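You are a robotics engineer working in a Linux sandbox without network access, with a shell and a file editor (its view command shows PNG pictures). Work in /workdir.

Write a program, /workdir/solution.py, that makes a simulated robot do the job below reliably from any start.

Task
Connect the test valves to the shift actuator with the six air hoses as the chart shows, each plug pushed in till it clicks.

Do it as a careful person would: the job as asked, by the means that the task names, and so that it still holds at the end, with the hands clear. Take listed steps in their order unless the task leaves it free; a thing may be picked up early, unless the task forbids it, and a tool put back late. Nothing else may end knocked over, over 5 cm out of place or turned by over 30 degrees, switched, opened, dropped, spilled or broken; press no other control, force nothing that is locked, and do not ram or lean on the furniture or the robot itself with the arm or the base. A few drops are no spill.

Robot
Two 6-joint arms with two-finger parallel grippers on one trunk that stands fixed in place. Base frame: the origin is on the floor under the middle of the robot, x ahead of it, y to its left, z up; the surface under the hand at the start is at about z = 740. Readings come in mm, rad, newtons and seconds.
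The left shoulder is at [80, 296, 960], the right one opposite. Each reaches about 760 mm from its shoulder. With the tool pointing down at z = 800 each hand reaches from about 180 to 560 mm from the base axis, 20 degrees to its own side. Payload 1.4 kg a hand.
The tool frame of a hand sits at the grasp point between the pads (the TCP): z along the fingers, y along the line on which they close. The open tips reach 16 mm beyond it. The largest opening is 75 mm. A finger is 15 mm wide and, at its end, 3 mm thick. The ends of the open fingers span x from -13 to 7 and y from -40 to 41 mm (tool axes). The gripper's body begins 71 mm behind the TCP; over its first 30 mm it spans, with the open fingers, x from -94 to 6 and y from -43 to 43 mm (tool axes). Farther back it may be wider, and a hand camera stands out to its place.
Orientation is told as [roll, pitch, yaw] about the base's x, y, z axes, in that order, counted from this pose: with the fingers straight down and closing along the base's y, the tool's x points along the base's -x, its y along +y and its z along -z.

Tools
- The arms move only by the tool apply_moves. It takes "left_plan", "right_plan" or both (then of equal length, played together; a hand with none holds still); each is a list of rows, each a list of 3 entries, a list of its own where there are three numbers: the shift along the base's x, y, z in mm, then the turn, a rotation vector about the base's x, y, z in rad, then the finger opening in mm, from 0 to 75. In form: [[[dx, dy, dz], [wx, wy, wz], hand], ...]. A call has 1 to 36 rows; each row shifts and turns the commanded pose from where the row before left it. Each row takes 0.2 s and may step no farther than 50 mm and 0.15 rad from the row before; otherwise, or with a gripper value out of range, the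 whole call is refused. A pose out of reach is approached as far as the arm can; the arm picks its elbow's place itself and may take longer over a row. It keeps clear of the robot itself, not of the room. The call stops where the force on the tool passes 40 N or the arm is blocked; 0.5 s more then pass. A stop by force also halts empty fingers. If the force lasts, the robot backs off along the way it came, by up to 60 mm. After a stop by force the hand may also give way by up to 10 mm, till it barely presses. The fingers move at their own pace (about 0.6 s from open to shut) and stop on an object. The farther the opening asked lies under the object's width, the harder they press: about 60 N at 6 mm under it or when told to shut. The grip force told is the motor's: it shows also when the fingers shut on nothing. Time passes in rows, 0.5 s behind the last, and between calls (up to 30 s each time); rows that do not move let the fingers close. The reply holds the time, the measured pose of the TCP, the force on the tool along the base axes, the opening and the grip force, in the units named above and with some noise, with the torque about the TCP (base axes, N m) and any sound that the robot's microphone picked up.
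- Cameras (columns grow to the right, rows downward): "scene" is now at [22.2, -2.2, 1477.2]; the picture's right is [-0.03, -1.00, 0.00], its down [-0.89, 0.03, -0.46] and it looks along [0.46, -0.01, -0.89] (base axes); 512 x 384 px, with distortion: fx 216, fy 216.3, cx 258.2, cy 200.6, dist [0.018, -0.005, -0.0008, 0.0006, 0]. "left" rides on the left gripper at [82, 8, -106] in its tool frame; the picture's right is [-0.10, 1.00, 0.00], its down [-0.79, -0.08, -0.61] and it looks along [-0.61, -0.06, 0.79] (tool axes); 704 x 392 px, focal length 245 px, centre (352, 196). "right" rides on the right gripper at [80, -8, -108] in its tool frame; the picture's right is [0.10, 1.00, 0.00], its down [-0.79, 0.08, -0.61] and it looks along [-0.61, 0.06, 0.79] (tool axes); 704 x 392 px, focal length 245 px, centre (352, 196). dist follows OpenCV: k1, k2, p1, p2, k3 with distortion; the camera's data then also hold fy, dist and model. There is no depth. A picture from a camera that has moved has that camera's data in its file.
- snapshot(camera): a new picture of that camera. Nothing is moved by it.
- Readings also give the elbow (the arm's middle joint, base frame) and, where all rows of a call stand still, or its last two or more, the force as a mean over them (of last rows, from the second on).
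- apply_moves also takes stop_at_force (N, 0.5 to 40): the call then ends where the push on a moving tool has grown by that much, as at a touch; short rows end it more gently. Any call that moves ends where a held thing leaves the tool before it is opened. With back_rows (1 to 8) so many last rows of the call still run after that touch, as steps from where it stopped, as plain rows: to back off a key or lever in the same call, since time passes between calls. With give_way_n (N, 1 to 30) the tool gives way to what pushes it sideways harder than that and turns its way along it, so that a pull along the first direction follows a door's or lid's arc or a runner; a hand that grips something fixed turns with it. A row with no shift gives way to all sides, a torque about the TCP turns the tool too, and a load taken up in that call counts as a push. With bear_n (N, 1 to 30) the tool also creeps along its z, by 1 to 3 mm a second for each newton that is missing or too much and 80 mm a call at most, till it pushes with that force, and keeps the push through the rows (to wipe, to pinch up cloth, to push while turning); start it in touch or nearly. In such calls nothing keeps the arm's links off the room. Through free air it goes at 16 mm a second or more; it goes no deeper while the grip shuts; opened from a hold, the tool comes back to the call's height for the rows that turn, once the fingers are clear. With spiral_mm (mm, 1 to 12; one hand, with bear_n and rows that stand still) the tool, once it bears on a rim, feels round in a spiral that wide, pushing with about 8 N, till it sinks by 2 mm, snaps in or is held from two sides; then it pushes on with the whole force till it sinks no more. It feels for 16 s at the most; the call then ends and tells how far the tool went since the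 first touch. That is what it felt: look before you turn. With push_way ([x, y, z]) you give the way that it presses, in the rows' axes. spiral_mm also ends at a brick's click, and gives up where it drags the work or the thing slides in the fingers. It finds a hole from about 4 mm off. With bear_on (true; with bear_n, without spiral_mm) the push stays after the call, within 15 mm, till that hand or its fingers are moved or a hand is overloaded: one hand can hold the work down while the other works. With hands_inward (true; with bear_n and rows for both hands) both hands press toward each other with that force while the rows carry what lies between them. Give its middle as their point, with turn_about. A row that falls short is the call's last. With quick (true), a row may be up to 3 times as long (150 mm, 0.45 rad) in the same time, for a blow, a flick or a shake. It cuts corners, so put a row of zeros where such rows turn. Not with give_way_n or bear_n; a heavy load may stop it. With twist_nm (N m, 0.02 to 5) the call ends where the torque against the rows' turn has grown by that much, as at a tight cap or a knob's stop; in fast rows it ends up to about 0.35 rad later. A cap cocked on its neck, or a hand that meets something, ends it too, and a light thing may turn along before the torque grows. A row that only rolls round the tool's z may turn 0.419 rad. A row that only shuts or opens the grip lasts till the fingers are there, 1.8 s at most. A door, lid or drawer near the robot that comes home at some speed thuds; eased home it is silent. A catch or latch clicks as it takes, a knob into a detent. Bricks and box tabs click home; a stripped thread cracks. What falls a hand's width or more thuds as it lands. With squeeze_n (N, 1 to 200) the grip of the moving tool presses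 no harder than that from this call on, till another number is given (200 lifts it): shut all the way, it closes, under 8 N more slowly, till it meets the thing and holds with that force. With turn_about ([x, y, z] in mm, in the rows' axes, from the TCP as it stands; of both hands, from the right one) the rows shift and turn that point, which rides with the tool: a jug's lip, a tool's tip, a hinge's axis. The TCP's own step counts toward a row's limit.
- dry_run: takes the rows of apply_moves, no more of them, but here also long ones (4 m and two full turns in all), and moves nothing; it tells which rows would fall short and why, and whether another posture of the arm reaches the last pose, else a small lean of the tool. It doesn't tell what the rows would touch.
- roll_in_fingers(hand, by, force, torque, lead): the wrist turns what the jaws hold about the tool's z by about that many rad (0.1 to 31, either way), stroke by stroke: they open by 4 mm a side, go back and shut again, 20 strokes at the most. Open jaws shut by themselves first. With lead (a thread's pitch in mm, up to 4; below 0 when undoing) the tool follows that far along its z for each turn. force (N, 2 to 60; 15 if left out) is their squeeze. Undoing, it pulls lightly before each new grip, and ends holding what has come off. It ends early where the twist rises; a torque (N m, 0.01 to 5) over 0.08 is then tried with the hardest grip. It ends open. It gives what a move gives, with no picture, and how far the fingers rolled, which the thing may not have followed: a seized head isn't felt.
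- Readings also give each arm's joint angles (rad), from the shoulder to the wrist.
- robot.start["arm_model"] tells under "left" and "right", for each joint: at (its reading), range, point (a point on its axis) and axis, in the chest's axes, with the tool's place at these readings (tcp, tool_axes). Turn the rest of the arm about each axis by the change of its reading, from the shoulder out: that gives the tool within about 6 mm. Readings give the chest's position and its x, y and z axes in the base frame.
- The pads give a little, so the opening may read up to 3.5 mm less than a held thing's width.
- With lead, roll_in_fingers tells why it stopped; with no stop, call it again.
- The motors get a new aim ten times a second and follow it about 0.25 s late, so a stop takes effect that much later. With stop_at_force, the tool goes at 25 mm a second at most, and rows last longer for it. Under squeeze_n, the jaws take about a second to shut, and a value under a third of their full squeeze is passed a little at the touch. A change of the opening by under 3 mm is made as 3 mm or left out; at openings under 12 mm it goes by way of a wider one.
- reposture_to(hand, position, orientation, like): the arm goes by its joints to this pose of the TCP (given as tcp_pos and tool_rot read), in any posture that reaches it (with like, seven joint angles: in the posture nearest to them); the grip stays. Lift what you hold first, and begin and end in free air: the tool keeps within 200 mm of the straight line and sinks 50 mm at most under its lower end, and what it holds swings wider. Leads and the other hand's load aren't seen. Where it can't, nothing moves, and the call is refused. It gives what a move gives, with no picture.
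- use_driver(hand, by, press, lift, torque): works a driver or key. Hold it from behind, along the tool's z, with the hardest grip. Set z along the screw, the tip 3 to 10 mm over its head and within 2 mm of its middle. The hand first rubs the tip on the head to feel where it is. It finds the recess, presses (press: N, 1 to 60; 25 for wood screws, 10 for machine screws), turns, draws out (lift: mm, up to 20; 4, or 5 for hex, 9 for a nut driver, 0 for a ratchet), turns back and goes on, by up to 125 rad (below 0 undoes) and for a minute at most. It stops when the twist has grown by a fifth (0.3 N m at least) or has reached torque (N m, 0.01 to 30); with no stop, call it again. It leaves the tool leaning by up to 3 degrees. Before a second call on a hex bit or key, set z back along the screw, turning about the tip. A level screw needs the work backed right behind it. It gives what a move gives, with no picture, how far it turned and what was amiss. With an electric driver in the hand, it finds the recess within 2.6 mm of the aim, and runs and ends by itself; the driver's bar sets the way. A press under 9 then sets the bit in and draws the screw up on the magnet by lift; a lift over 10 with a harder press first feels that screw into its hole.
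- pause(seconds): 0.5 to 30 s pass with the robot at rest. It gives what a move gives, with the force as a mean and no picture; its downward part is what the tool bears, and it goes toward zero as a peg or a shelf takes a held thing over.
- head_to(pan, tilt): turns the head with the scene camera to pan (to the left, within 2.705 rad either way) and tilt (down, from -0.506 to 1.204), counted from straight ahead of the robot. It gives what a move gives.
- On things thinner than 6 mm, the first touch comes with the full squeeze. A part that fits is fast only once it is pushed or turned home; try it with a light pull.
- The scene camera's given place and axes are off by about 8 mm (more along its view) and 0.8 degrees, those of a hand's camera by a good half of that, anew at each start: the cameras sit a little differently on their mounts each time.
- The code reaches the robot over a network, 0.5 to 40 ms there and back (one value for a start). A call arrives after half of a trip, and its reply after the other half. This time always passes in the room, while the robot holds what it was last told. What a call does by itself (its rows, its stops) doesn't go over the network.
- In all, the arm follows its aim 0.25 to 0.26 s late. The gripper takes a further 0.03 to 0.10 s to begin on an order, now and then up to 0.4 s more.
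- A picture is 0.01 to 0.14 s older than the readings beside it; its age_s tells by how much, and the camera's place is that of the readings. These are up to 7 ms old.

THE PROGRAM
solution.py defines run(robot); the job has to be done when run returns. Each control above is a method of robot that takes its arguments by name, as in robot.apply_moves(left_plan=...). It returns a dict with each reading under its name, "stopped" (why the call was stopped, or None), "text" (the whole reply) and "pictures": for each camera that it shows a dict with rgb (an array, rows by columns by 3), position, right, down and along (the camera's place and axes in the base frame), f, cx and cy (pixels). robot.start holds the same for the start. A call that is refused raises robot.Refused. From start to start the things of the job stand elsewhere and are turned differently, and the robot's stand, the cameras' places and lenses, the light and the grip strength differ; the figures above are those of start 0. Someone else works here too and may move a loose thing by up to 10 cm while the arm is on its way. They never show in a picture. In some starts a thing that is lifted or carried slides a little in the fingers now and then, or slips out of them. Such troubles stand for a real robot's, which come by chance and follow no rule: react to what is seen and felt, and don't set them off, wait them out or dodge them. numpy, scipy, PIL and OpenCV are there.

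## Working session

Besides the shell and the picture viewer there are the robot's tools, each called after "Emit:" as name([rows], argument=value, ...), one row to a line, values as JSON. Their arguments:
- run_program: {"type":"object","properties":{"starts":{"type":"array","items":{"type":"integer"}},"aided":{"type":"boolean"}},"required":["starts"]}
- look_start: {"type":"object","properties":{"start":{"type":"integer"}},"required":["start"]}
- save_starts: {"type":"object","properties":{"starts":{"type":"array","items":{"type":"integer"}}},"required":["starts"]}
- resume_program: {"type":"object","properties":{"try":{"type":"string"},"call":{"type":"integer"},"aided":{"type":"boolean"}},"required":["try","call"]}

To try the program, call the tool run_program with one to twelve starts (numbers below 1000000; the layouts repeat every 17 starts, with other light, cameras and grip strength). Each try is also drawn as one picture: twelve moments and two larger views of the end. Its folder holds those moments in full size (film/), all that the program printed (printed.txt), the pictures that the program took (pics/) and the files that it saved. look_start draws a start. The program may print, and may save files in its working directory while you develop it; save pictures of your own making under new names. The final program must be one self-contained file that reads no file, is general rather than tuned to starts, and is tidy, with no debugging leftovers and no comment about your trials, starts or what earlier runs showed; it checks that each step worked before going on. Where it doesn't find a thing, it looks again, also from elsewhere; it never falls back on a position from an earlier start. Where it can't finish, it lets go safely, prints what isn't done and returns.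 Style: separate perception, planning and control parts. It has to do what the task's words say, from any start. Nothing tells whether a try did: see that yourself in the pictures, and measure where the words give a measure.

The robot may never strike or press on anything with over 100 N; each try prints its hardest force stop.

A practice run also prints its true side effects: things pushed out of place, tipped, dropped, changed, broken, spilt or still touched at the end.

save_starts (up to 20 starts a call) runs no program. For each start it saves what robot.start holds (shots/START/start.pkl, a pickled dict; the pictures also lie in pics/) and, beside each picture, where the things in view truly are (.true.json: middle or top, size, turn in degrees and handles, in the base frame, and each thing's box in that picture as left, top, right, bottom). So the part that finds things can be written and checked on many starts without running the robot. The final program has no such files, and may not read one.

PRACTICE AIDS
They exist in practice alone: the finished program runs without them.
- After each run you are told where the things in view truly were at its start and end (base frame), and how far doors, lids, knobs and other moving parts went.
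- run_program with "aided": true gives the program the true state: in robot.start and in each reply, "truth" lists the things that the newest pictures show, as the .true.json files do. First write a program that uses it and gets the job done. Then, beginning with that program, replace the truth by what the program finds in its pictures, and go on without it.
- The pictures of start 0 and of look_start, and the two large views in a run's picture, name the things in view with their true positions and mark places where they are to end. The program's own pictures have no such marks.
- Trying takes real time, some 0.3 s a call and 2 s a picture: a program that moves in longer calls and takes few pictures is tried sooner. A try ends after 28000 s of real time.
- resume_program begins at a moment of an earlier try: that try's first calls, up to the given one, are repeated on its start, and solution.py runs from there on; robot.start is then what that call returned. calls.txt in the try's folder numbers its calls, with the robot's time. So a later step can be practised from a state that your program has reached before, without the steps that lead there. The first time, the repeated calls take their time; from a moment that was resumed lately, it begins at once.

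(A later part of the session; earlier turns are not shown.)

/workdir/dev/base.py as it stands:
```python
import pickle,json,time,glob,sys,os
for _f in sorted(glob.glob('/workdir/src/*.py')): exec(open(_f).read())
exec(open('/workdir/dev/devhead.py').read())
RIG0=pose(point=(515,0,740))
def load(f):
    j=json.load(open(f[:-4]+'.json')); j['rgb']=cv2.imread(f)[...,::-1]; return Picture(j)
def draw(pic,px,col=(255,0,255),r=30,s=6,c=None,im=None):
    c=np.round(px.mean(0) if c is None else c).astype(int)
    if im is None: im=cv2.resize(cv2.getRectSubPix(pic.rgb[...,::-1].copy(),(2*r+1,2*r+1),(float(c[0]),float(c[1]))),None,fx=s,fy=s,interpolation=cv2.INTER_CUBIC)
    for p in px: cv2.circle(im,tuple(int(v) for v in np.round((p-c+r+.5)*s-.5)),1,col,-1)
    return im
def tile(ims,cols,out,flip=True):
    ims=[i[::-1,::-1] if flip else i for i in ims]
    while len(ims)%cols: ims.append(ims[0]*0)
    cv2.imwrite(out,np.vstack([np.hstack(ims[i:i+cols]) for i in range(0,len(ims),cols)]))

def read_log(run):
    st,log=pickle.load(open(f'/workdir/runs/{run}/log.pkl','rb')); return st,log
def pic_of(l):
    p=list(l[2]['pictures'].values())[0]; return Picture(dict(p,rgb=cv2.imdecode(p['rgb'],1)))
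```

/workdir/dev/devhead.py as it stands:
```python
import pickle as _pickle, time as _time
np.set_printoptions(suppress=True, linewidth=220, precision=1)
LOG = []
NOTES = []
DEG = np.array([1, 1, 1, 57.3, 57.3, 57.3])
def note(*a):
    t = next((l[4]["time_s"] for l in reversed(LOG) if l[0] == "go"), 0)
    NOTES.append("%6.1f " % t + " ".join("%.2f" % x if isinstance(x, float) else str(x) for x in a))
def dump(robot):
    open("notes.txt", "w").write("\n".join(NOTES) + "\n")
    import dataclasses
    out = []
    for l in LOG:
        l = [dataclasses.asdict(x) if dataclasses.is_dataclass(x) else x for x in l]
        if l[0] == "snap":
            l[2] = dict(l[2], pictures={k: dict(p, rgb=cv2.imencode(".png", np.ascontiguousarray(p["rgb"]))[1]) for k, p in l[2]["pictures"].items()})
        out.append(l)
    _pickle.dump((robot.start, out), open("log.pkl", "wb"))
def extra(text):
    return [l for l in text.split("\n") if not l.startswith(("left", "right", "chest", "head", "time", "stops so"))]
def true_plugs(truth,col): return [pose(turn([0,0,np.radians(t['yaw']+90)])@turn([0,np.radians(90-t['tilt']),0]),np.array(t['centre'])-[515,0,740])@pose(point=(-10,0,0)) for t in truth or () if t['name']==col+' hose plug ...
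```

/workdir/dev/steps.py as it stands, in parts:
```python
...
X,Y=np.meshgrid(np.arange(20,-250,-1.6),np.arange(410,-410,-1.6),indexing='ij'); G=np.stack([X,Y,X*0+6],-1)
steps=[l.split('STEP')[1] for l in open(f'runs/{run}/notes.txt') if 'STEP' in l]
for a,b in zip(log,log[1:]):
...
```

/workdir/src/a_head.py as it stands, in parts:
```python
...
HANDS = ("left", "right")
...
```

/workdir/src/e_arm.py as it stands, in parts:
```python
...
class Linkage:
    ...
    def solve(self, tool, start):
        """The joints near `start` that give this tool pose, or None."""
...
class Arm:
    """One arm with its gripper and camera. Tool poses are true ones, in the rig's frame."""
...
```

View /workdir/v/a.png

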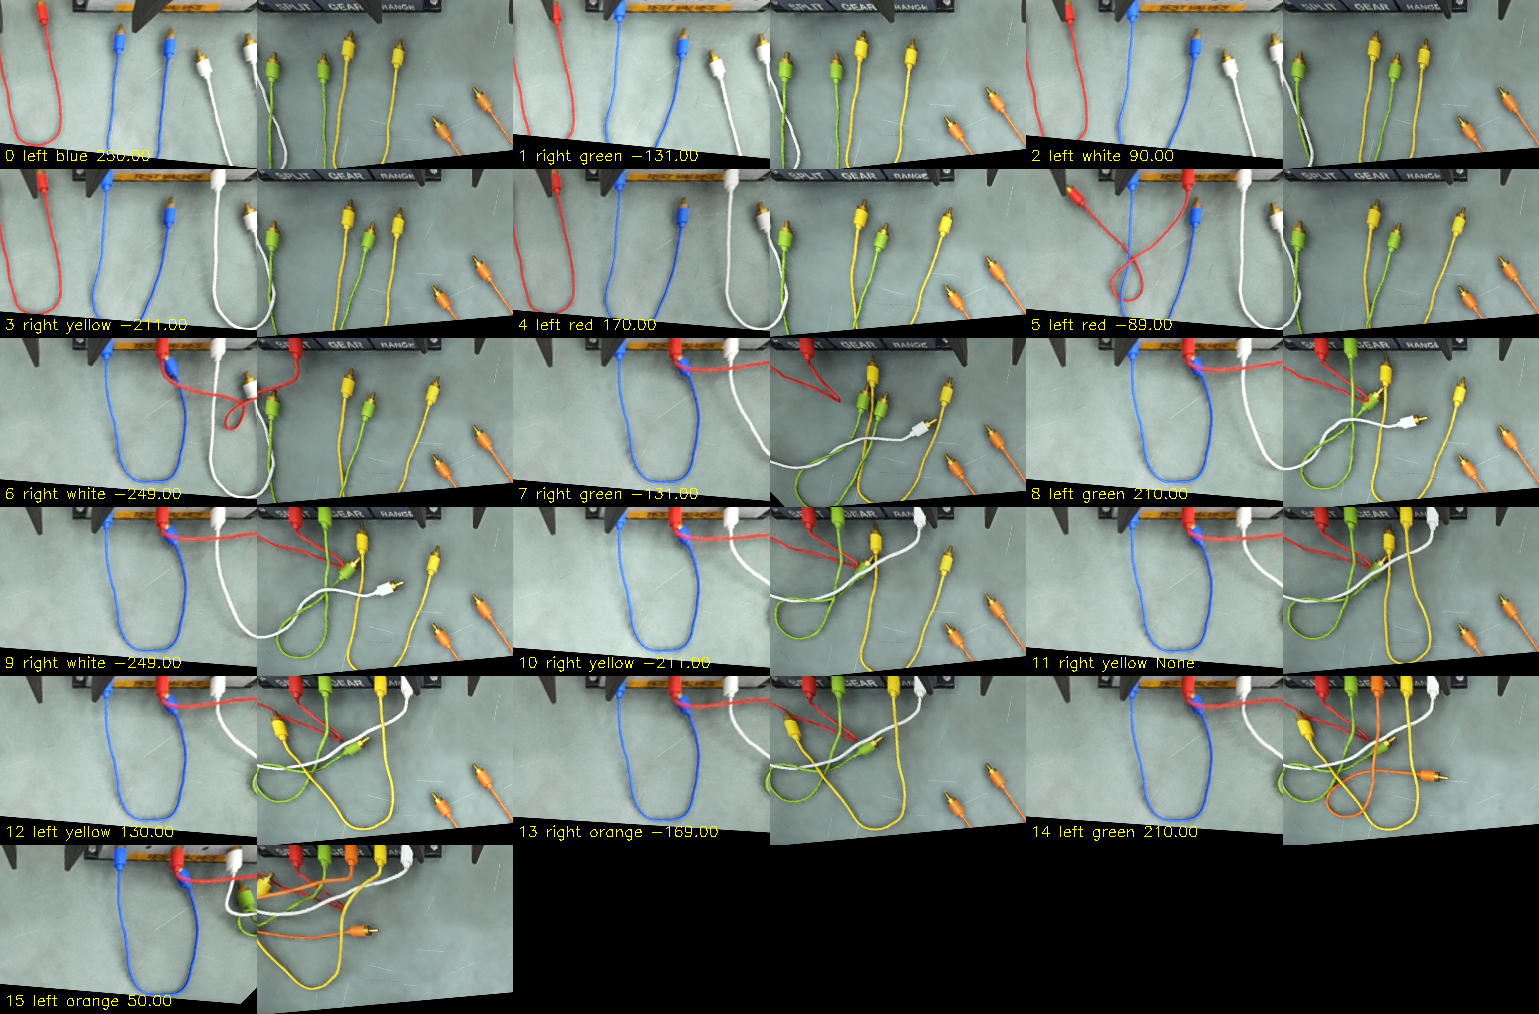

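View /workdir/v/b.png

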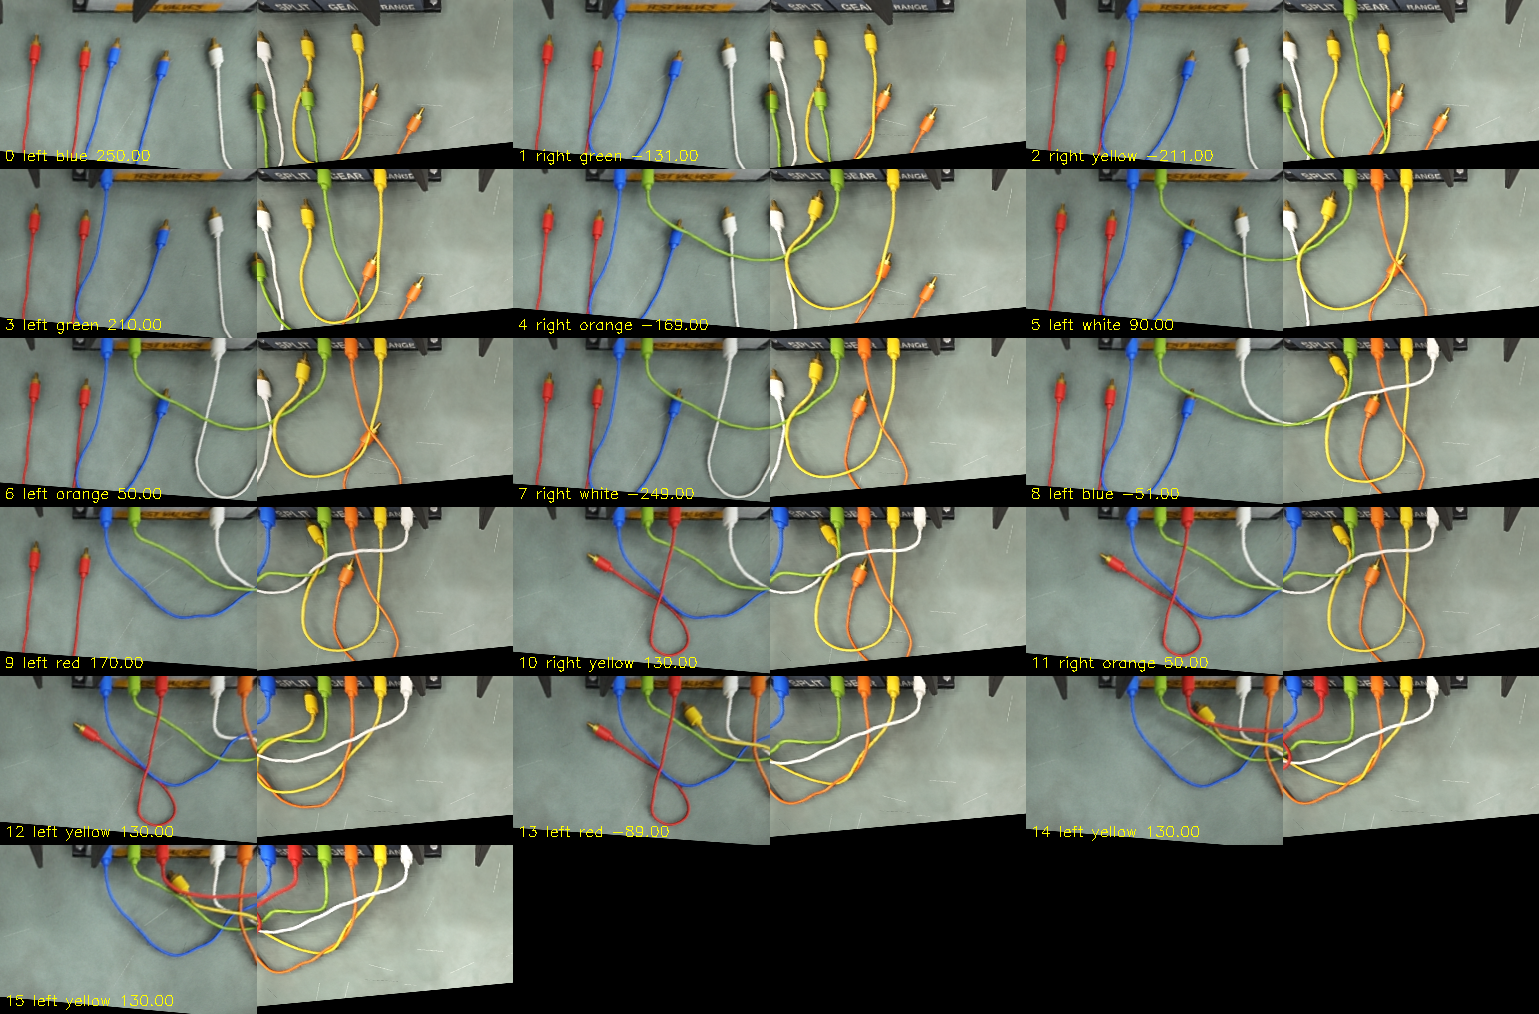

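```bash
cd /workdir; show(){ awk -v a=$2 -v b=$3 '$1>=a && $1<=b' runs/$1/notes.txt | grep -v -E " (look|loose|rank) " | sed -E 's/([0-9]\.[0-9]{2})[0-9]+/\1/; s/ +/ /g' | cut -c1-190; }; show 015_start0 19 105; show 015_start0 170 200;  show 015_start2 128 215
```

```text
 19.9 STEP left blue [-49.2 220.4] 250.00 [-17. 250.]
 26.2 hover 0.92 [-0.7 0.3 0.7 0. 0.6 0.3] [ 0.1 -0.1 0.3 0. 0.5 0.2]
 28.1 near 0.84 [-2.3 0.3 2.4 0.3 3.8 -0.5] tool [-1.8 1.6 29.3 -0.1 -1.8 1. ]
 29.4 near 0.80 [-2.3 0.4 2.2 0.4 4.6 -0.4] tool [ 4. -0.3 14.9 0.1 -1.8 -0.2]
 30.9 down [ 3. -0.2 0.9 -0.3 -0.5 0. ]
 32.2 width 14.60
 34.6 held 0.84 tip [-23.8 247.7 48.2] axis [-0.2 2.4] grip [-8.1 -0.3 15.4] [-1.8 -0.2 0.8 -0.3 2.6 -0.2] F [-4.2 0. 1.1] 14.60 []
 36.0 held 0.83 tip [-10.8 249.1 40.1] axis [-0. -0.3] grip [-8.5 -0.3 15.6] [-0.8 0.1 0.6 0. 2.3 -0. ] F [-4.2 1.1 0.7] 14.60 []
 37.4 held 0.82 tip [ -7.4 249.3 42. ] axis [-0.1 -0.3] grip [-7. -0.4 14.8] [-3.4 0.4 1.6 0. 2.3 -0.1] F [-4.2 -0.3 0.7] 14.60 []
 39.0 held 0.83 tip [ -0.5 249.6 39.9] axis [-0.7 -1.2] grip [-7.2 -0.4 15. ] [-2.4 -0. 1.7 0.2 2.2 -0.7] F [-5.9 -0.7 2.1] 14.60 []
 40.6 held 0.85 tip [ 6. 249.4 40.2] axis [-0.5 0.2] grip [-7.5 -0.4 15.2] [-2. -0.2 1.5 -0. 1.8 -1.5] F [-15.5 -0.2 3.7] 14.60 []
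 43.8 push 20
 43.8 held 0.84 tip [ 8.6 249.4 39.9] axis [ 0.1 -0.9] grip [-8.3 -0.3 15.6] [-1.4 0.5 0.5 -0.1 1.9 -0.9] F [-6.1 -0.8 2.4] 14.60 []
 46.4 push 24
 46.4 held 0.84 tip [ 12.7 249.5 40.2] axis [-0.4 0. ] grip [-8.4 -0.4 15.6] [-1.3 -0.1 1.5 0.1 2. -1.4] F [ 0.4 -0.2 0.1] 14.60 ['heard: snap', 'stopped in row 10 (left hand): the arm was b
 51.1 STEP right green [ -95.7 -107.8] -131.00 [ -17. -131.]
 57.5 hover 0.91 [-0.1 0.3 -0.5 0. 0.7 -0.4] [ 0.2 0.1 -0.8 0. 0.4 0.2]
 59.6 near 0.82 [-0.6 -0. -0.7 0.1 1.7 0.6] tool [-1.7 -5.6 33.5 -0.5 -1.5 -1.3]
 60.9 near 0.82 [-0.9 -0. -0.8 0. 1.5 0.4] tool [-1.8 -3.3 11.6 -0.5 -0.2 -0.4]
 62.4 down [ 2.9 0.1 4. 0.1 -1. -0.2]
 63.8 width 14.60
 66.1 held 0.85 tip [ -30.6 -128.6 50.1] axis [1.5 0.8] grip [-4.8 -0.3 17. ] [-2.6 -0.2 0. -0.2 1.2 0.5] F [-3.5 -1.5 0.5] 14.60 []
 67.8 held 0.84 tip [ -12.2 -131.2 42.3] axis [-0.6 0.7] grip [-5.6 -0.4 17.4] [-2.2 -0.1 0.1 0.2 0.3 0.4] F [-3.8 -0.8 -0.2] 14.60 []
 69.2 held 0.84 tip [ -8.2 -132.3 40.9] axis [-0.5 -0.3] grip [-5.6 -0.3 17.4] [-1.2 -0.2 1.2 -0.1 1.3 0.5] F [-4.4 -0.6 0.8] 14.60 []
 70.9 held 0.83 tip [ -1.6 -132.2 37.5] axis [ 0.1 -0.8] grip [-5.4 -0.3 17.4] [-1.6 -0.3 1. -0.2 0.8 0.1] F [-5.1 -2.5 0.6] 14.60 []
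 72.4 held 0.83 tip [ -1.5 -132.2 37.5] axis [ 0.5 -1.5] grip [-5.5 -0.3 17.4] [-1.5 0.5 1.3 -0.5 1.5 0.5] F [-15.3 -2.2 2.7] 14.60 []
 74.0 held 0.84 tip [ -10.7 -137.9 39.9] axis [-1.3 0.2] grip [-5. -0.2 17.3] [-2.7 0.5 1. 0. 0.8 0.7] F [ 3.5 1.9 -0.9] 14.60 []
 75.5 held 0.83 tip [ -7.2 -132.8 40.7] axis [-0.4 0.4] grip [-5.8 -0.2 17.7] [-1.2 0.2 0.8 -0.1 1.6 0.6] F [-3.4 -2.2 0.9] 14.60 []
 77.3 held 0.83 tip [ -0.9 -130.1 38.5] axis [ 0.5 -0.5] grip [-5.4 -0.1 17.5] [-1.9 -0.3 0.9 -0.2 1.5 0.5] F [-4.8 -1.4 0.4] 14.60 []
 78.9 held 0.83 tip [ -0.6 -130.2 38.7] axis [ 0.8 -1.4] grip [-5.5 -0.1 17.6] [-1.6 0.4 1.4 -0.3 1.4 0.8] F [-16.1 -2.8 2.6] 14.60 []
 80.5 held 0.83 tip [ -9.2 -135.3 37.8] axis [-0.7 0.6] grip [-5.8 -0.1 17.7] [-1.2 -0. 0.7 -0.3 0.5 0.3] F [ 3.9 1.9 -1.2] 14.60 []
 81.9 held 0.83 tip [ -8.4 -132.3 39.5] axis [-0.4 -0.4] grip [-5.4 -0.1 17.6] [-1.4 -0.3 0.9 -0. 1.4 0.6] F [-4. -2.3 0.7] 14.60 []
 83.7 held 0.83 tip [ -2. -128.9 35.9] axis [ 0.4 -1. ] grip [-5.2 -0.1 17.5] [-2. -0.1 1.4 -0.5 1. 0.4] F [-5.5 -1.2 0.3] 14.60 []
 85.3 held 0.83 tip [ -1.2 -129.2 33.6] axis [ 1.1 -1.7] grip [-5.8 -0.2 17.8] [-1.2 0.4 0.4 -0.2 0.7 0.1] F [-14.6 -1.9 2.2] 14.60 []
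 86.9 held 0.84 tip [ -9.4 -136.4 38.9] axis [-0.8 0.2] grip [-5.7 -0.2 17.7] [-1.4 -0.2 1. 0.1 0.8 0.2] F [ 3.6 1.3 -1.2] 14.60 []
 88.2 held 0.84 tip [ -8.5 -134.9 39.4] axis [-0.7 -0.3] grip [-5.3 -0.2 17.5] [-1.5 0.3 0.7 -0.1 1.3 0.3] F [-3.1 -1.7 0.3] 14.60 []
 90.0 held 0.83 tip [ -2. -131.1 35.8] axis [ 0.4 -1.1] grip [-5.2 -0.2 17.4] [-2. -0.3 1.4 -0.4 1.1 0.4] F [-4.3 -1.7 0.1] 14.60 []
 91.7 held 0.83 tip [ -1.6 -131.1 35. ] axis [ 0.7 -1.7] grip [-5.6 -0.2 17.7] [-1.6 0.5 0.7 -0.4 0.7 0.8] F [-13.9 -2. 1.7] 14.60 []
 93.2 held 0.83 tip [ -9.3 -135.6 37.1] axis [-0.6 -0.1] grip [-5.9 -0.2 17.8] [-1.3 0.6 0.3 -0.2 1.1 0.4] F [ 3.2 1.8 -0.9] 14.60 []
 94.5 held 0.83 tip [ -9.5 -134.7 36.8] axis [-0.4 -0.2] grip [-6. -0.2 17.8] [-1.5 0.3 0.1 -0.1 1.2 0.6] F [-4.3 -2.1 0.4] 14.60 []
 96.4 held 0.83 tip [ -2.3 -130.8 35.1] axis [ 0.2 -1. ] grip [-4.9 -0.1 17.4] [-2.3 0.1 0.6 -0.5 1. 0.2] F [-5. -0.8 0.8] 14.60 []
 98.0 held 0.83 tip [ -1.1 -130.7 33.6] axis [ 0.9 -1.9] grip [-5.9 -0.2 17.8] [-1.1 -0.2 0.4 -0.4 0.9 0.9] F [-16.1 -1.7 2.8] 14.60 []
 99.6 held 0.84 tip [ -8.9 -135.9 41.1] axis [-0.6 0.1] grip [-5.6 -0.2 17.6] [-1.9 0.3 0.2 -0. 0.9 0.4] F [ 3.3 1.8 -2.3] 14.60 []
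 100.9 held 0.85 tip [ -8.6 -133.3 40.9] axis [-0.4 -0.2] grip [-5.6 -0.2 17.7] [-1.6 -0.2 1.2 -0.2 1.2 0.6] F [-4.8 -1.9 1. ] 14.60 []
 102.7 held 0.83 tip [ 0.1 -130.4 38.9] axis [ 0. -0.4] grip [-5.8 -0.2 17.8] [-0.9 0.6 1.3 -0.5 1.4 0. ] F [-4.9 -1.7 0.2] 14.60 []
 104.3 held 0.83 tip [ 0.1 -130.4 39. ] axis [ 0.6 -1.2] grip [-5.7 -0.2 17.7] [-1.9 0.3 0.7 -0.6 1.2 0.6] F [-14.5 -1.4 3.3] 14.60 []
 104.3 TROUBLE the plug did not go in
 170.4 near 0.66 [-0.7 0.6 0.9 0.5 2.7 0.3] tool [-2.9 -3.6 10.6 -1.3 -1.1 -1.2]
 171.8 down [-3.5 -2.1 -2.2 -0.6 -0.3 -0.8]
 173.2 width 14.70
 175.5 held 0.26 tip [ -26.3 -209.7 46. ] axis [1. 2.1] grip [-13.9 -0.4 12. ] [-0.3 -0.2 -0.6 -0.5 0.9 1. ] F [-3.1 -0.6 0.6] 14.70 []
 177.3 held 0.22 tip [ -14.9 -211.6 40. ] axis [-0.6 -0.1] grip [-13.6 -0.2 11.7] [-0.9 0.3 0.3 -0.2 1.2 1.4] F [-4.3 0.3 0.9] 14.70 []
 178.7 held 0.23 tip [ -10.2 -211.1 37.1] axis [-1. 0.] grip [-14.5 -0.4 12.4] [ 0.8 0.1 0.2 -0.1 1. 1. ] F [-3.4 -0.3 0.7] 14.70 []
 180.6 held 0.17 tip [ 1.1 -212.4 36.3] axis [-0.7 -0.3] grip [-15. -0.4 12.6] [ 1.1 -0.2 -0.3 -0.4 1.3 0.3] F [-4.9 -1. 1.8] 14.70 []
 182.3 held 0.22 tip [ 1.9 -212.3 36.1] axis [-0.3 -0.6] grip [-15.8 -0.6 13. ] [ 1.9 0.6 -0.6 -0.4 0.6 0.7] F [-15.3 0.1 3.8] 14.70 []
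 183.9 held 0.22 tip [ -9.4 -214.1 40.1] axis [-0.9 0.4] grip [-16.5 -0.5 13.3] [ 2.6 0.3 -1. 0.4 0.6 0.1] F [ 3.1 -0.1 -2.6] 14.70 []
 185.2 held 0.21 tip [ -12.2 -211.6 38.5] axis [-0.7 -0.1] grip [-15.2 -0.5 12.8] [ 1.8 0.6 -0.3 0.3 1. 0.3] F [-4. -1. 0.1] 14.70 []
 187.1 held 0.16 tip [ -1.4 -208.9 36.6] axis [-0.1 0.1] grip [-15.4 -0.4 12.9] [ 1.6 -0. -0.3 0. 0.9 0.9] F [-3.7 -0.8 0.5] 14.70 []
 188.7 held 0.18 tip [ 3.7 -210.2 37.9] axis [-0.2 -0.3] grip [-16. -0.5 13.2] [ 1.7 0.7 -0.9 -0.1 0.3 0.8] F [-15.1 0.3 3.5] 14.70 []
 190.3 held 0.21 tip [ -12. -214.1 39.6] axis [-0.9 0.3] grip [-14.9 -0.3 12.5] [ 1. 0. -0.3 0.1 0.7 1.1] F [ 4.3 0.2 -2.5] 14.70 []
 191.8 held 0.25 tip [ -9.5 -212.4 37.8] axis [-1.1 0.4] grip [-14.5 -0.4 12.5] [ 0.5 -0.2 -0.2 0. 0.6 0.9] F [-3.4 -0.8 0. ] 14.70 []
 193.7 held 0.20 tip [ 0.1 -210. 35.6] axis [-0.5 -0.1] grip [-14.8 -0.3 12.6] [ 1.1 0. -0.2 -0.4 1.1 0.5] F [-4.3 -0.4 1.5] 14.70 []
 195.3 held 0.19 tip [ 0.8 -209.8 34.9] axis [ 0.1 -0.8] grip [-14.8 -0.3 12.6] [ 0.8 -0. -0.6 -0.1 0.8 1.1] F [-14.5 0.2 2.6] 14.70 []
 197.0 held 0.21 tip [ -11.4 -216.6 39.3] axis [-0.7 0.1] grip [-14.1 -0.1 12. ] [ 0.6 0.4 0.6 -0.2 1.9 1.3] F [ 3.4 1.1 -1.7] 14.70 []
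 198.4 held 0.19 tip [ -12.3 -216.7 36.6] axis [-1.1 -0.7] grip [-13.5 -0.2 11.7] [-0.3 0.6 0.3 -0.4 2.7 0.9] F [-3.8 -0.7 0.1] 14.70 []
 128.5 down [-5.8 2.3 -2.4 0.5 0.7 -0.1]
 129.8 width 14.80
 132.4 held 0.74 tip [-28.3 249.9 46.3] axis [0.2 0.6] grip [-14.1 1. 11.4] [-0.3 -0.2 0.3 -0.4 1.4 0.2] F [-3.2 0.6 0.8] 14.80 []
 134.2 held 0.78 tip [-14.4 250.1 40.4] axis [-0.3 -0.5] grip [-13. 0.6 10.6] [-1.4 0.2 0.9 -0.2 1.5 -0.3] F [-3.5 -0.6 2. ] 14.80 []
 135.8 held 0.78 tip [ -8. 250.1 39.1] axis [-0.3 0.1] grip [-14.1 0.7 11.1] [-0. 0.2 0.2 -0.1 0.9 -0.3] F [-4.4 0.4 1.1] 14.80 []
 137.6 held 0.76 tip [ 0.3 251.2 39.2] axis [ 0.3 -0.6] grip [-13.9 0.9 11.1] [-0.7 0.1 0.5 0.1 0.6 0.3] F [-5. -0.3 1.9] 14.80 []
 139.2 held 0.80 tip [ 1. 250.4 38.9] axis [-0.3 -1.9] grip [-14.2 0.7 11. ] [-1. 0.6 0.8 0. 0.9 -0.3] F [-16.4 0.7 5.3] 14.80 []
 140.9 held 0.74 tip [-10. 253.6 41.3] axis [0.7 1.2] grip [-14.2 1.1 11.6] [-1. 0.3 0. 0. 0.8 0.7] F [ 3.9 -0.5 -2.1] 14.80 []
 142.3 held 0.81 tip [ -5.5 252.6 41.4] axis [ 0.1 -0.8] grip [-13.9 0.5 11.1] [-0.5 0.5 0.9 0.1 0.8 0.1] F [-3.3 0.8 1.1] 14.80 []
 144.2 held 0.76 tip [ -1. 251. 37.8] axis [-0.3 -0.9] grip [-13.4 0.5 10.8] [-2. 0.2 0.5 0. 1.9 -0.3] F [-6.5 1.1 2.9] 14.80 []
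 145.8 held 0.77 tip [ -0.8 251.1 37.9] axis [ 0.3 -1.1] grip [-13.7 0.5 11. ] [-1.8 -0.1 0.5 0.3 1.1 0.3] F [-18.1 0.7 6.5] 14.80 []
 147.4 held 0.76 tip [ -9. 252.1 40.4] axis [0.3 0.7] grip [-13.9 0.8 11.3] [-1. -0.1 0.4 0.1 1.3 0.3] F [ 4.4 -1.5 -1.3] 14.80 []
 148.8 held 0.77 tip [ -6.8 250.6 40.3] axis [-0.1 -0.5] grip [-14.1 0.7 11.1] [ 0.2 0.7 0.8 -0.2 1.5 -0.1] F [-4. -0.3 0.3] 14.80 []
 150.5 held 0.79 tip [ -1. 252.9 36. ] axis [-0.2 -0.2] grip [-13.7 0.6 11.3] [-1. 0. 0.1 0. 0.2 -0.2] F [-4.5 -0.3 0.8] 14.80 []
 152.1 held 0.78 tip [ -2. 252.8 34.8] axis [ 0.1 -2.7] grip [-12.5 0.6 10.4] [-2. -0.3 1.1 -0.1 1.7 0.1] F [-13.6 1.1 3.3] 14.80 []
 153.7 held 0.72 tip [-11.8 254.4 39.2] axis [1. 0.8] grip [-13.1 1. 11.1] [-1.8 0.1 0.1 0.2 1.2 0.1] F [ 4. -0.1 -1.7] 14.80 []
 155.2 held 0.77 tip [ -6.5 251.1 40.4] axis [-0.1 0.3] grip [-14.5 0.5 11.7] [ 0.5 0.2 0.4 0.1 0.7 -0.1] F [-3.5 0.3 0.3] 14.80 []
 157.1 held 0.79 tip [ 0.3 249.5 38.5] axis [ 0.1 -1.1] grip [-14. 0.5 11.2] [-0.7 0.5 1.1 0. 1.1 0.1] F [-4.3 0.6 1.2] 14.80 []
 158.7 held 0.79 tip [ 0.6 249.3 38.3] axis [-0.2 -1.3] grip [-14.1 0.5 11.3] [-0.4 0.4 1. 0. 1.3 -0.2] F [-18.5 0.1 6.2] 14.80 []
 160.3 held 0.77 tip [ -9.9 252. 37.2] axis [0.5 0. ] grip [-14.2 0.8 11.3] [-0.9 -0.3 0.3 0.1 1. 0.5] F [ 4.1 0.1 -1. ] 14.80 []
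 161.8 held 0.75 tip [ -7.2 250.8 38.9] axis [-0.2 0.6] grip [-14.7 0.5 11.9] [-0.2 -0. -0.2 -0.1 0.4 -0.2] F [-3.1 -0.2 2. ] 14.80 []
 163.6 held 0.80 tip [ -2. 249.9 36.1] axis [ 0.1 -1.6] grip [-12.6 0.6 10.5] [-2. -0.1 1. 0.1 1.6 0.1] F [-4.6 0. 1.8] 14.80 []
 165.2 held 0.81 tip [ -1. 249.7 33.4] axis [-0.5 -2.1] grip [-13.1 0.6 10.7] [-1. -0.1 0.3 0. 1.1 -0.5] F [-13.6 0.5 3.5] 14.80 []
 167.0 held 0.74 tip [ -8.6 253.3 42.2] axis [0.8 1.2] grip [-14.4 0.9 11.6] [-0.6 -0.1 -0.1 0.1 0.8 0.8] F [ 3.7 -0.7 -1. ] 14.80 []
 168.3 held 0.78 tip [ -5.8 251.4 41.4] axis [0. 0.2] grip [-15.1 0.6 12. ] [ 1.2 0.4 0.3 0. -0.2 0. ] F [-3.9 -0.2 0.3] 14.80 []
 170.1 held 0.82 tip [ 0.2 249.8 39.3] axis [-0.4 -1.6] grip [-14.6 0.5 11.4] [ 0.2 -0.1 0.1 0. 1.6 0.6] F [-4. 0.3 1.3] 14.80 []
 171.9 held 0.74 tip [ 7.8 250.2 40.1] axis [-0. 0.3] grip [-14.5 0.5 11.5] [-0.2 0.2 0.1 0. 0.7 -0. ] F [-11.3 0.6 1.7] 14.80 []
 175.1 push 20
 175.1 held 0.73 tip [ 13.1 250. 40.3] axis [-0.1 0.4] grip [-14. 0.4 11.2] [-0.9 0.1 0.3 -0.1 0.6 -0.1] F [-2.9 -0.3 -0.2] 14.80 ['heard: snap']
 179.8 STEP left green [-102. -28.4] 210.00 [-17. 210.]
 187.1 hover 0.92 [-0.2 0.8 -0.1 -0. 0.2 -0.1] [ 0.8 0.1 -0.6 -0. 0.4 0.4]
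 189.0 near 0.84 [-0.7 0.1 0.2 -0.1 2. 0. ] tool [-3. 6.8 27. 1.2 -0.5 0.7]
 190.4 near 0.84 [-2. 0.1 0.9 -0.2 2.5 0.2] tool [ 0.2 3. 12.6 0.8 -1. 0.4]
 192.0 down [ 0.2 0.3 1.1 0.2 -0.3 -0.2]
 193.4 width 14.80
 197.3 held 0.80 tip [-27.4 206.1 46.5] axis [-1.8 0.3] grip [-11.1 0.9 15.3] [-1.4 -0.3 1.7 -0.2 1.7 0.2] F [-3.7 0.2 0.8] 14.80 []
 199.1 held 0.81 tip [-13.4 210.6 38.3] axis [-0.1 -0.3] grip [-11.5 1. 15.4] [-1.4 -0.4 0.7 -0. 1.3 -0.1] F [-4.3 0. 1.5] 14.80 []
 200.7 held 0.82 tip [ -9.8 211. 38.7] axis [-0.1 -0.7] grip [-10.9 0.9 15.1] [-1.8 0.2 1.3 0. 1.7 -1.1] F [-2.9 0.8 1. ] 14.80 []
 202.7 held 0.80 tip [ -2.3 212.3 34.7] axis [-0.2 -1.3] grip [-10.6 0.9 15. ] [-2.3 0.6 1.4 0.4 1.3 -1.2] F [-5.2 0.4 0.2] 14.80 []
 204.3 held 0.77 tip [ -1.3 212.5 33.7] axis [ 0.2 -2. ] grip [-11.3 0.9 15.3] [-1.3 0.6 0.6 0.6 1. -0.8] F [-14.7 0.5 2.6] 14.80 []
 205.9 held 0.78 tip [ -9.9 216.3 40. ] axis [ 1.4 -0. ] grip [-11.5 0.9 15.6] [-1.9 -0.3 1.2 0.2 1. 0.4] F [ 4.2 -0.3 -2.1] 14.80 []
 207.3 held 0.80 tip [ -7.2 212.2 41.1] axis [ 0.3 -0.2] grip [-11.7 0.7 15.7] [-1.2 0.1 1.4 -0.2 1.2 0.2] F [-2.9 0.7 1. ] 14.80 []
 209.1 held 0.78 tip [ -0.6 209.6 37.8] axis [-0.9 -0.9] grip [-11.5 0.7 15.6] [-1.6 0.1 1.3 0.1 0.9 -0.9] F [-3.8 1.1 1.1] 14.80 []
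 210.6 held 0.78 tip [ -0.2 209.7 37.7] axis [-0.2 -1.6] grip [-11.8 0.7 15.8] [-1.2 -0.2 0.4 0. 0.6 -0.2] F [-14.9 0.2 3. ] 14.80 []
 212.1 held 0.80 tip [-11.8 214.7 40.6] axis [ 0.4 -0.2] grip [-11.5 0.9 15.5] [-0.8 -0.3 0.9 0.1 1.2 -0.6] F [ 3.3 -0.9 -1.2] 14.80 []
 213.7 held 0.80 tip [ -9. 214.1 41.4] axis [ 0.3 -0.5] grip [-11.4 0.7 15.5] [-2. 0. 0.8 0.1 1.5 -0.7] F [-3.3 0.8 0. ] 14.80 []
```

```bash
cd /workdir; grep -l spiral runs/*/solution.py dev/*.py; grep -n spiral runs/00[5-9]*/solution.py | cut -c1-260 | head; for r in $(grep -l spiral runs/*/solution.py); do d=$(dirname $r); echo == $d; grep -i -E "spiral|felt|sank|sunk|first touch|gave up" $d/printed.txt | cut -c1-400 | head -8; done
```

```text
runs/006_start0/solution.py
runs/006_start0/solution.py:416:    L.call([Z]*5,bear_n=20,spiral_mm=5,push_way=[1,0,0]); brief(L); L.snap(True); show(L)
== runs/006_start0
   t 61.3 tool [489.5 244.6 788.2   1.7  12.3   1.3] F [-12.8, 4.6, 11.7] [-11.94, 1.1, 4.07] [-0.32, -0.46, -0.08] None ['the left tool went since the first touch: [1.7, -0.7, 7.5]'] ['stopped', 'text', 'the left tool went since the first touch', 'truth', 'pictures']
```

```bash
cd /workdir; cat > dev/t22.py <<'E'
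exec(open('/workdir/dev/base.py').read())
import itertools
im=np.full((1100,1560,3),255,np.uint8); row=0
for run in sys.argv[1:]:
    st,log=read_log(run)
    class R: start=st
    for h in HANDS:
        a=Arm(R,h,RIG0,None); prev=None; prevlag=0
        for l in log:
            if l[0]!='go' or l[1]!=h: continue
            j=a.linkage.solve(l[2],l[3]); w=l[4][h+'_gripper_width']; tcp=np.array(l[4][h+'_tcp_pos'])
            if j is not None and prev is not None and not l[4]['stopped']:
                lag=(j-l[3])*1000; tr=(l[3]-prev)*1000
                if abs(l[4][h+'_ft_force'][0])<9:
                    col=(0,0,255) if 13<w<17 and tcp[0]>460 else (0,160,0) if tcp[2]<900 else (255,0,0)
                    for k in range(6):
                        x=np.arcsinh(tr[k]/3)*20; cv2.circle(im,(int(130+260*k+np.clip(x,-125,125)),int(137+275*row-np.clip(lag[k],-44,44)*3)),2,col,-1)
            prev=l[3]
        for k in range(6):
            cv2.line(im,(260*k,137+275*row),(260*k+255,137+275*row),(0,0,0)); cv2.line(im,(260*k+130,275*row),(260*k+130,275*row+270),(0,0,0))
            for s in(-1,1): y=int(137+275*row-s*3000*a.FRICTION[k]); cv2.line(im,(260*k,y),(260*k+255,y),(180,180,180))
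        row+=1
cv2.imwrite('v/m.png',im)
E
python dev/t22.py 015_start0 015_start10
```

```text
(no output)
```

View /workdir/v/m.png

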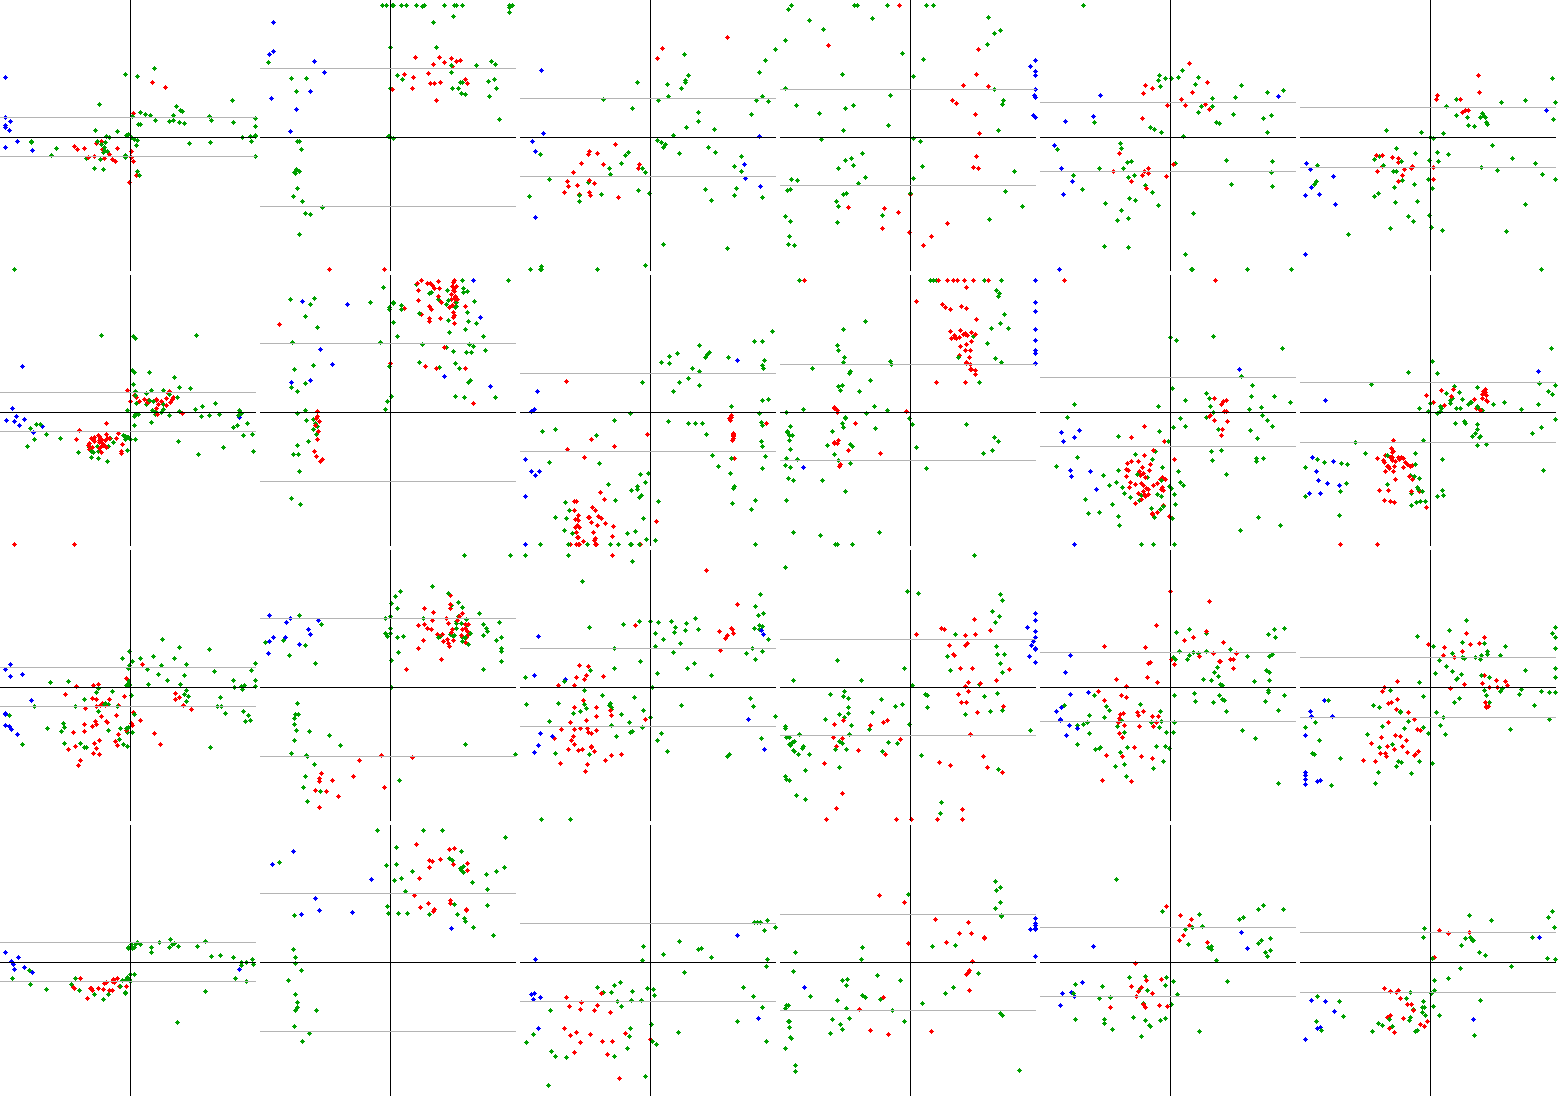

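```bash
cd /workdir; cat > dev/t21.py <<'E'
exec(open('/workdir/dev/base.py').read())
st,log=read_log(sys.argv[1]); np.set_printoptions(precision=2)
class R: start=st
A={h:Arm(R,h,RIG0,None) for h in HANDS}; prev=None; n=0
for i,l in enumerate(log):
    if l[0]=='go' and l[1]==sys.argv[2]:
        a=A[l[1]]; j=a.linkage.solve(l[2],l[3])
        if float(sys.argv[3])<=l[4]['time_s']<=float(sys.argv[4]): print(l[4]['time_s'],l[3],'tr',None if prev is None else ((l[3]-prev)*1000).round().astype(int),'lag',None if j is None else ((j-l[3])*1000).round().astype(int),'STOP'*bool(l[4]['stopped']))
        prev=l[3]
E
python dev/t21.py 015_start0 right 0 70 | sed 's/  */ /g'; echo; python dev/t21.py 015_start0 left 0 132 | sed 's/  */ /g'
```

```text
1.6 [-0.05 0.35 1.45 1.36 1.56 -0.06] tr None lag [ 0 10 -12 8 -4 10] 
12.2 [0.31 0.37 1.57 1.06 1.61 0.29] tr [ 354 23 122 -302 49 347] lag [ -2 12 17 -19 14 13] 
14.6 [ 0.09 0.31 2.01 0.35 1.46 -0.13] tr [-218 -68 440 -710 -151 -422] lag [ -5 15 15 -29 -15 -16] 
16.9 [0.48 0.48 1.78 0.46 1.88 0.52] tr [ 394 175 -231 110 417 651] lag [ -1 21 -17 18 21 21] 
19.9 [-0.06 0.43 1.33 1.47 1.56 -0.02] tr [-540 -49 -453 1011 -314 -539] lag [ 1 21 -21 19 -10 -15] 
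57.5 [0.49 0.59 1.63 0.78 1.71 0.54] tr [ 547 159 300 -691 149 560] lag [ -4 25 -30 -7 2 7] 
59.6 [0.54 0.5 2.02 0.23 1.86 0.56] tr [ 56 -88 394 -547 152 16] lag [ 2 -10 -10 -8 -1 -4] 
60.9 [0.54 0.57 2.01 0.19 1.85 0.55] tr [ 1 69 -8 -41 -14 -3] lag [ -2 20 -29 -5 -27 -21] 
62.4 [0.54 0.6 2.01 0.15 1.85 0.55] tr [ 0 28 -2 -45 -4 -2] lag [ 1 30 -21 -4 -22 -14] 
63.8 [0.55 0.6 2.01 0.14 1.85 0.55] tr [ 1 1 0 -4 2 2] lag [ -1 30 -21 0 -24 -16] 
66.1 [0.45 0.55 1.91 0.25 1.81 0.43] tr [-100 -55 -102 103 -42 -128] lag [ -7 28 -30 -8 -21 -17] 
67.8 [0.42 0.61 1.83 0.27 1.8 0.44] tr [-22 67 -79 19 -1 15] lag [ -9 35 -46 35 -22 1] 
69.2 [0.42 0.63 1.8 0.29 1.8 0.43] tr [ -7 19 -33 24 -3 -8] lag [ -9 31 -35 26 -25 -23] 

3.1 [0.3 0.37 1.58 1.05 1.61 0.3 ] tr None lag [ 7 18 -20 -11 13 8] 
5.7 [ 0.09 0.19 2.15 0.24 1.43 -0.14] tr [-205 -184 569 -817 -185 -439] lag [ -2 -20 12 -26 -13 -15] 
7.9 [0.51 0.39 1.92 0.34 1.87 0.53] tr [ 422 206 -231 102 445 677] lag [ 0 19 -14 16 16 19] 
10.7 [-0.08 0.33 1.47 1.33 1.54 -0.05] tr [-597 -66 -450 994 -336 -587] lag [ 5 25 -27 26 -10 -11] 
26.2 [0.19 0.54 1.71 0.64 1.58 0.12] tr [ 271 218 243 -696 39 175] lag [ 5 13 8 -18 13 12] 
28.1 [0.2 0.44 2.14 0.03 1.61 0.12] tr [ 13 -104 423 -605 36 3] lag [ 6 -25 14 -33 7 -6] 
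29.4 [0.2 0.51 2.1 0.01 1.6 0.11] tr [ -2 67 -33 -16 -12 -19] lag [ 2 14 -15 -6 -14 -7] 
30.9 [0.19 0.55 2.09 0. 1.59 0.11] tr [ -5 47 -11 -14 -10 5] lag [ -2 16 -12 -13 -8 12] 
32.2 [0.2 0.55 2.09 0. 1.59 0.12] tr [ 1 0 -1 0 1 5] lag [ -3 16 -12 -14 -9 7] 
34.6 [ 0.14 0.39 2.2 -0.02 1.62 0.14] tr [ -60 -163 104 -25 25 19] lag [ -4 15 -20 -9 -8 -10] 
36.0 [0.13 0.46 2.09 0.05 1.61 0.13] tr [ -9 73 -105 78 -4 -7] lag [ -6 18 -19 17 -12 -9] 
37.4 [0.12 0.47 2.07 0.07 1.61 0.13] tr [ -4 11 -24 12 -4 -3] lag [ -6 18 -16 12 -11 -10] 
39.0 [0.12 0.51 2.01 0.1 1.61 0.12] tr [ -3 32 -52 36 0 -3] lag [ -8 26 -19 -10 -13 -10] 
40.6 [0.12 0.52 2. 0.09 1.61 0.13] tr [ -2 13 -19 -13 5 11] lag [ -10 11 -66 -216 25 10] 
43.8 [0.12 0.53 1.96 0.13 1.62 0.14] tr [ 0 13 -31 45 2 8] lag [ -7 24 -19 -10 12 9] 
46.4 [0.12 0.54 1.97 0.11 1.62 0.13] tr [ 0 1 2 -28 2 -8] lag [ -6 19 14 -13 11 -6] STOP
48.0 [0.12 0.54 1.97 0.1 1.62 0.13] tr [ 1 1 1 -4 -1 0] lag [-1 -1 -1 4 1 0] 
49.2 [0.12 0.37 1.96 0.24 1.62 0.14] tr [ 5 -169 -6 138 6 10] lag [ 5 -12 -9 36 8 7] 
51.1 [-0.07 0.33 1.44 1.33 1.55 -0.05] tr [-198 -39 -525 1092 -70 -190] lag [ -4 21 -2 22 7 -13] 
119.6 [0.55 0.6 1.58 0.77 1.75 0.87] tr [ 624 276 145 -564 197 921] lag [ 0 19 -6 -14 1 11] 
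121.6 [0.64 0.56 1.9 0.34 1.99 0.93] tr [ 87 -44 313 -425 236 54] lag [ 6 -23 12 -15 7 11] 
123.0 [0.63 0.61 1.88 0.32 1.96 0.93] tr [ -5 50 -11 -28 -21 3] lag [ -5 18 -10 -7 -28 10] 
124.8 [0.62 0.64 1.89 0.28 1.95 0.93] tr [ -6 32 7 -37 -17 -6] lag [ -8 21 16 -8 -25 -8] 
126.1 [0.62 0.64 1.89 0.28 1.95 0.93] tr [-1 1 -2 2 -2 0] lag [ -7 20 18 -10 -23 -8] 
128.7 [0.55 0.55 1.91 0.15 1.83 0.5 ] tr [ -77 -97 24 -127 -116 -425] lag [ -6 19 -17 -1 -17 -10] 
130.3 [0.53 0.61 1.82 0.2 1.82 0.52] tr [-21 65 -93 47 -5 18] lag [ -4 19 -15 29 -12 15] 
131.6 [0.52 0.63 1.79 0.22 1.83 0.52] tr [ -5 14 -30 22 3 1] lag [-4 18 -5 17 10 12] 
```

```bash
cd /workdir; cat > dev/trouble.py <<'E'
# hover view, last view before gripping and last view of each step that ended in trouble
exec(open('/workdir/dev/base.py').read())
ims=[]; key=sys.argv[1]
for run in sys.argv[2:]:
    st,log=read_log(run); looks=[]; w=''
    for line in open(f'runs/{run}/notes.txt'):
        p=line.split()
        if len(p)<2: continue
        if p[1]=='STEP': looks=[]; name=p[3]; w=''
        if p[1]=='look': looks.append(int(p[2])-1)
        if p[1]=='width': w=p[2]
        if p[1]=='TROUBLE' and key in line and looks:
            for n,i in enumerate((looks[0],looks[min(2,len(looks)-1)])):
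                q=pic_of(log[i]); im=q.rgb[(10,70)[n]:(190,250)[n],232:472][::-1,::-1,::-1].copy()
                cv2.putText(im,f'{run[4:]} {p[0]} {name} {w}',(2,12),0,.42,(0,255,255),1); ims.append(im)
tile(ims[:48],6,'v/m.png',False)
E
python dev/trouble.py "" 015_start0 015_start2 015_start4 015_start10
```

```text
(no output)
```

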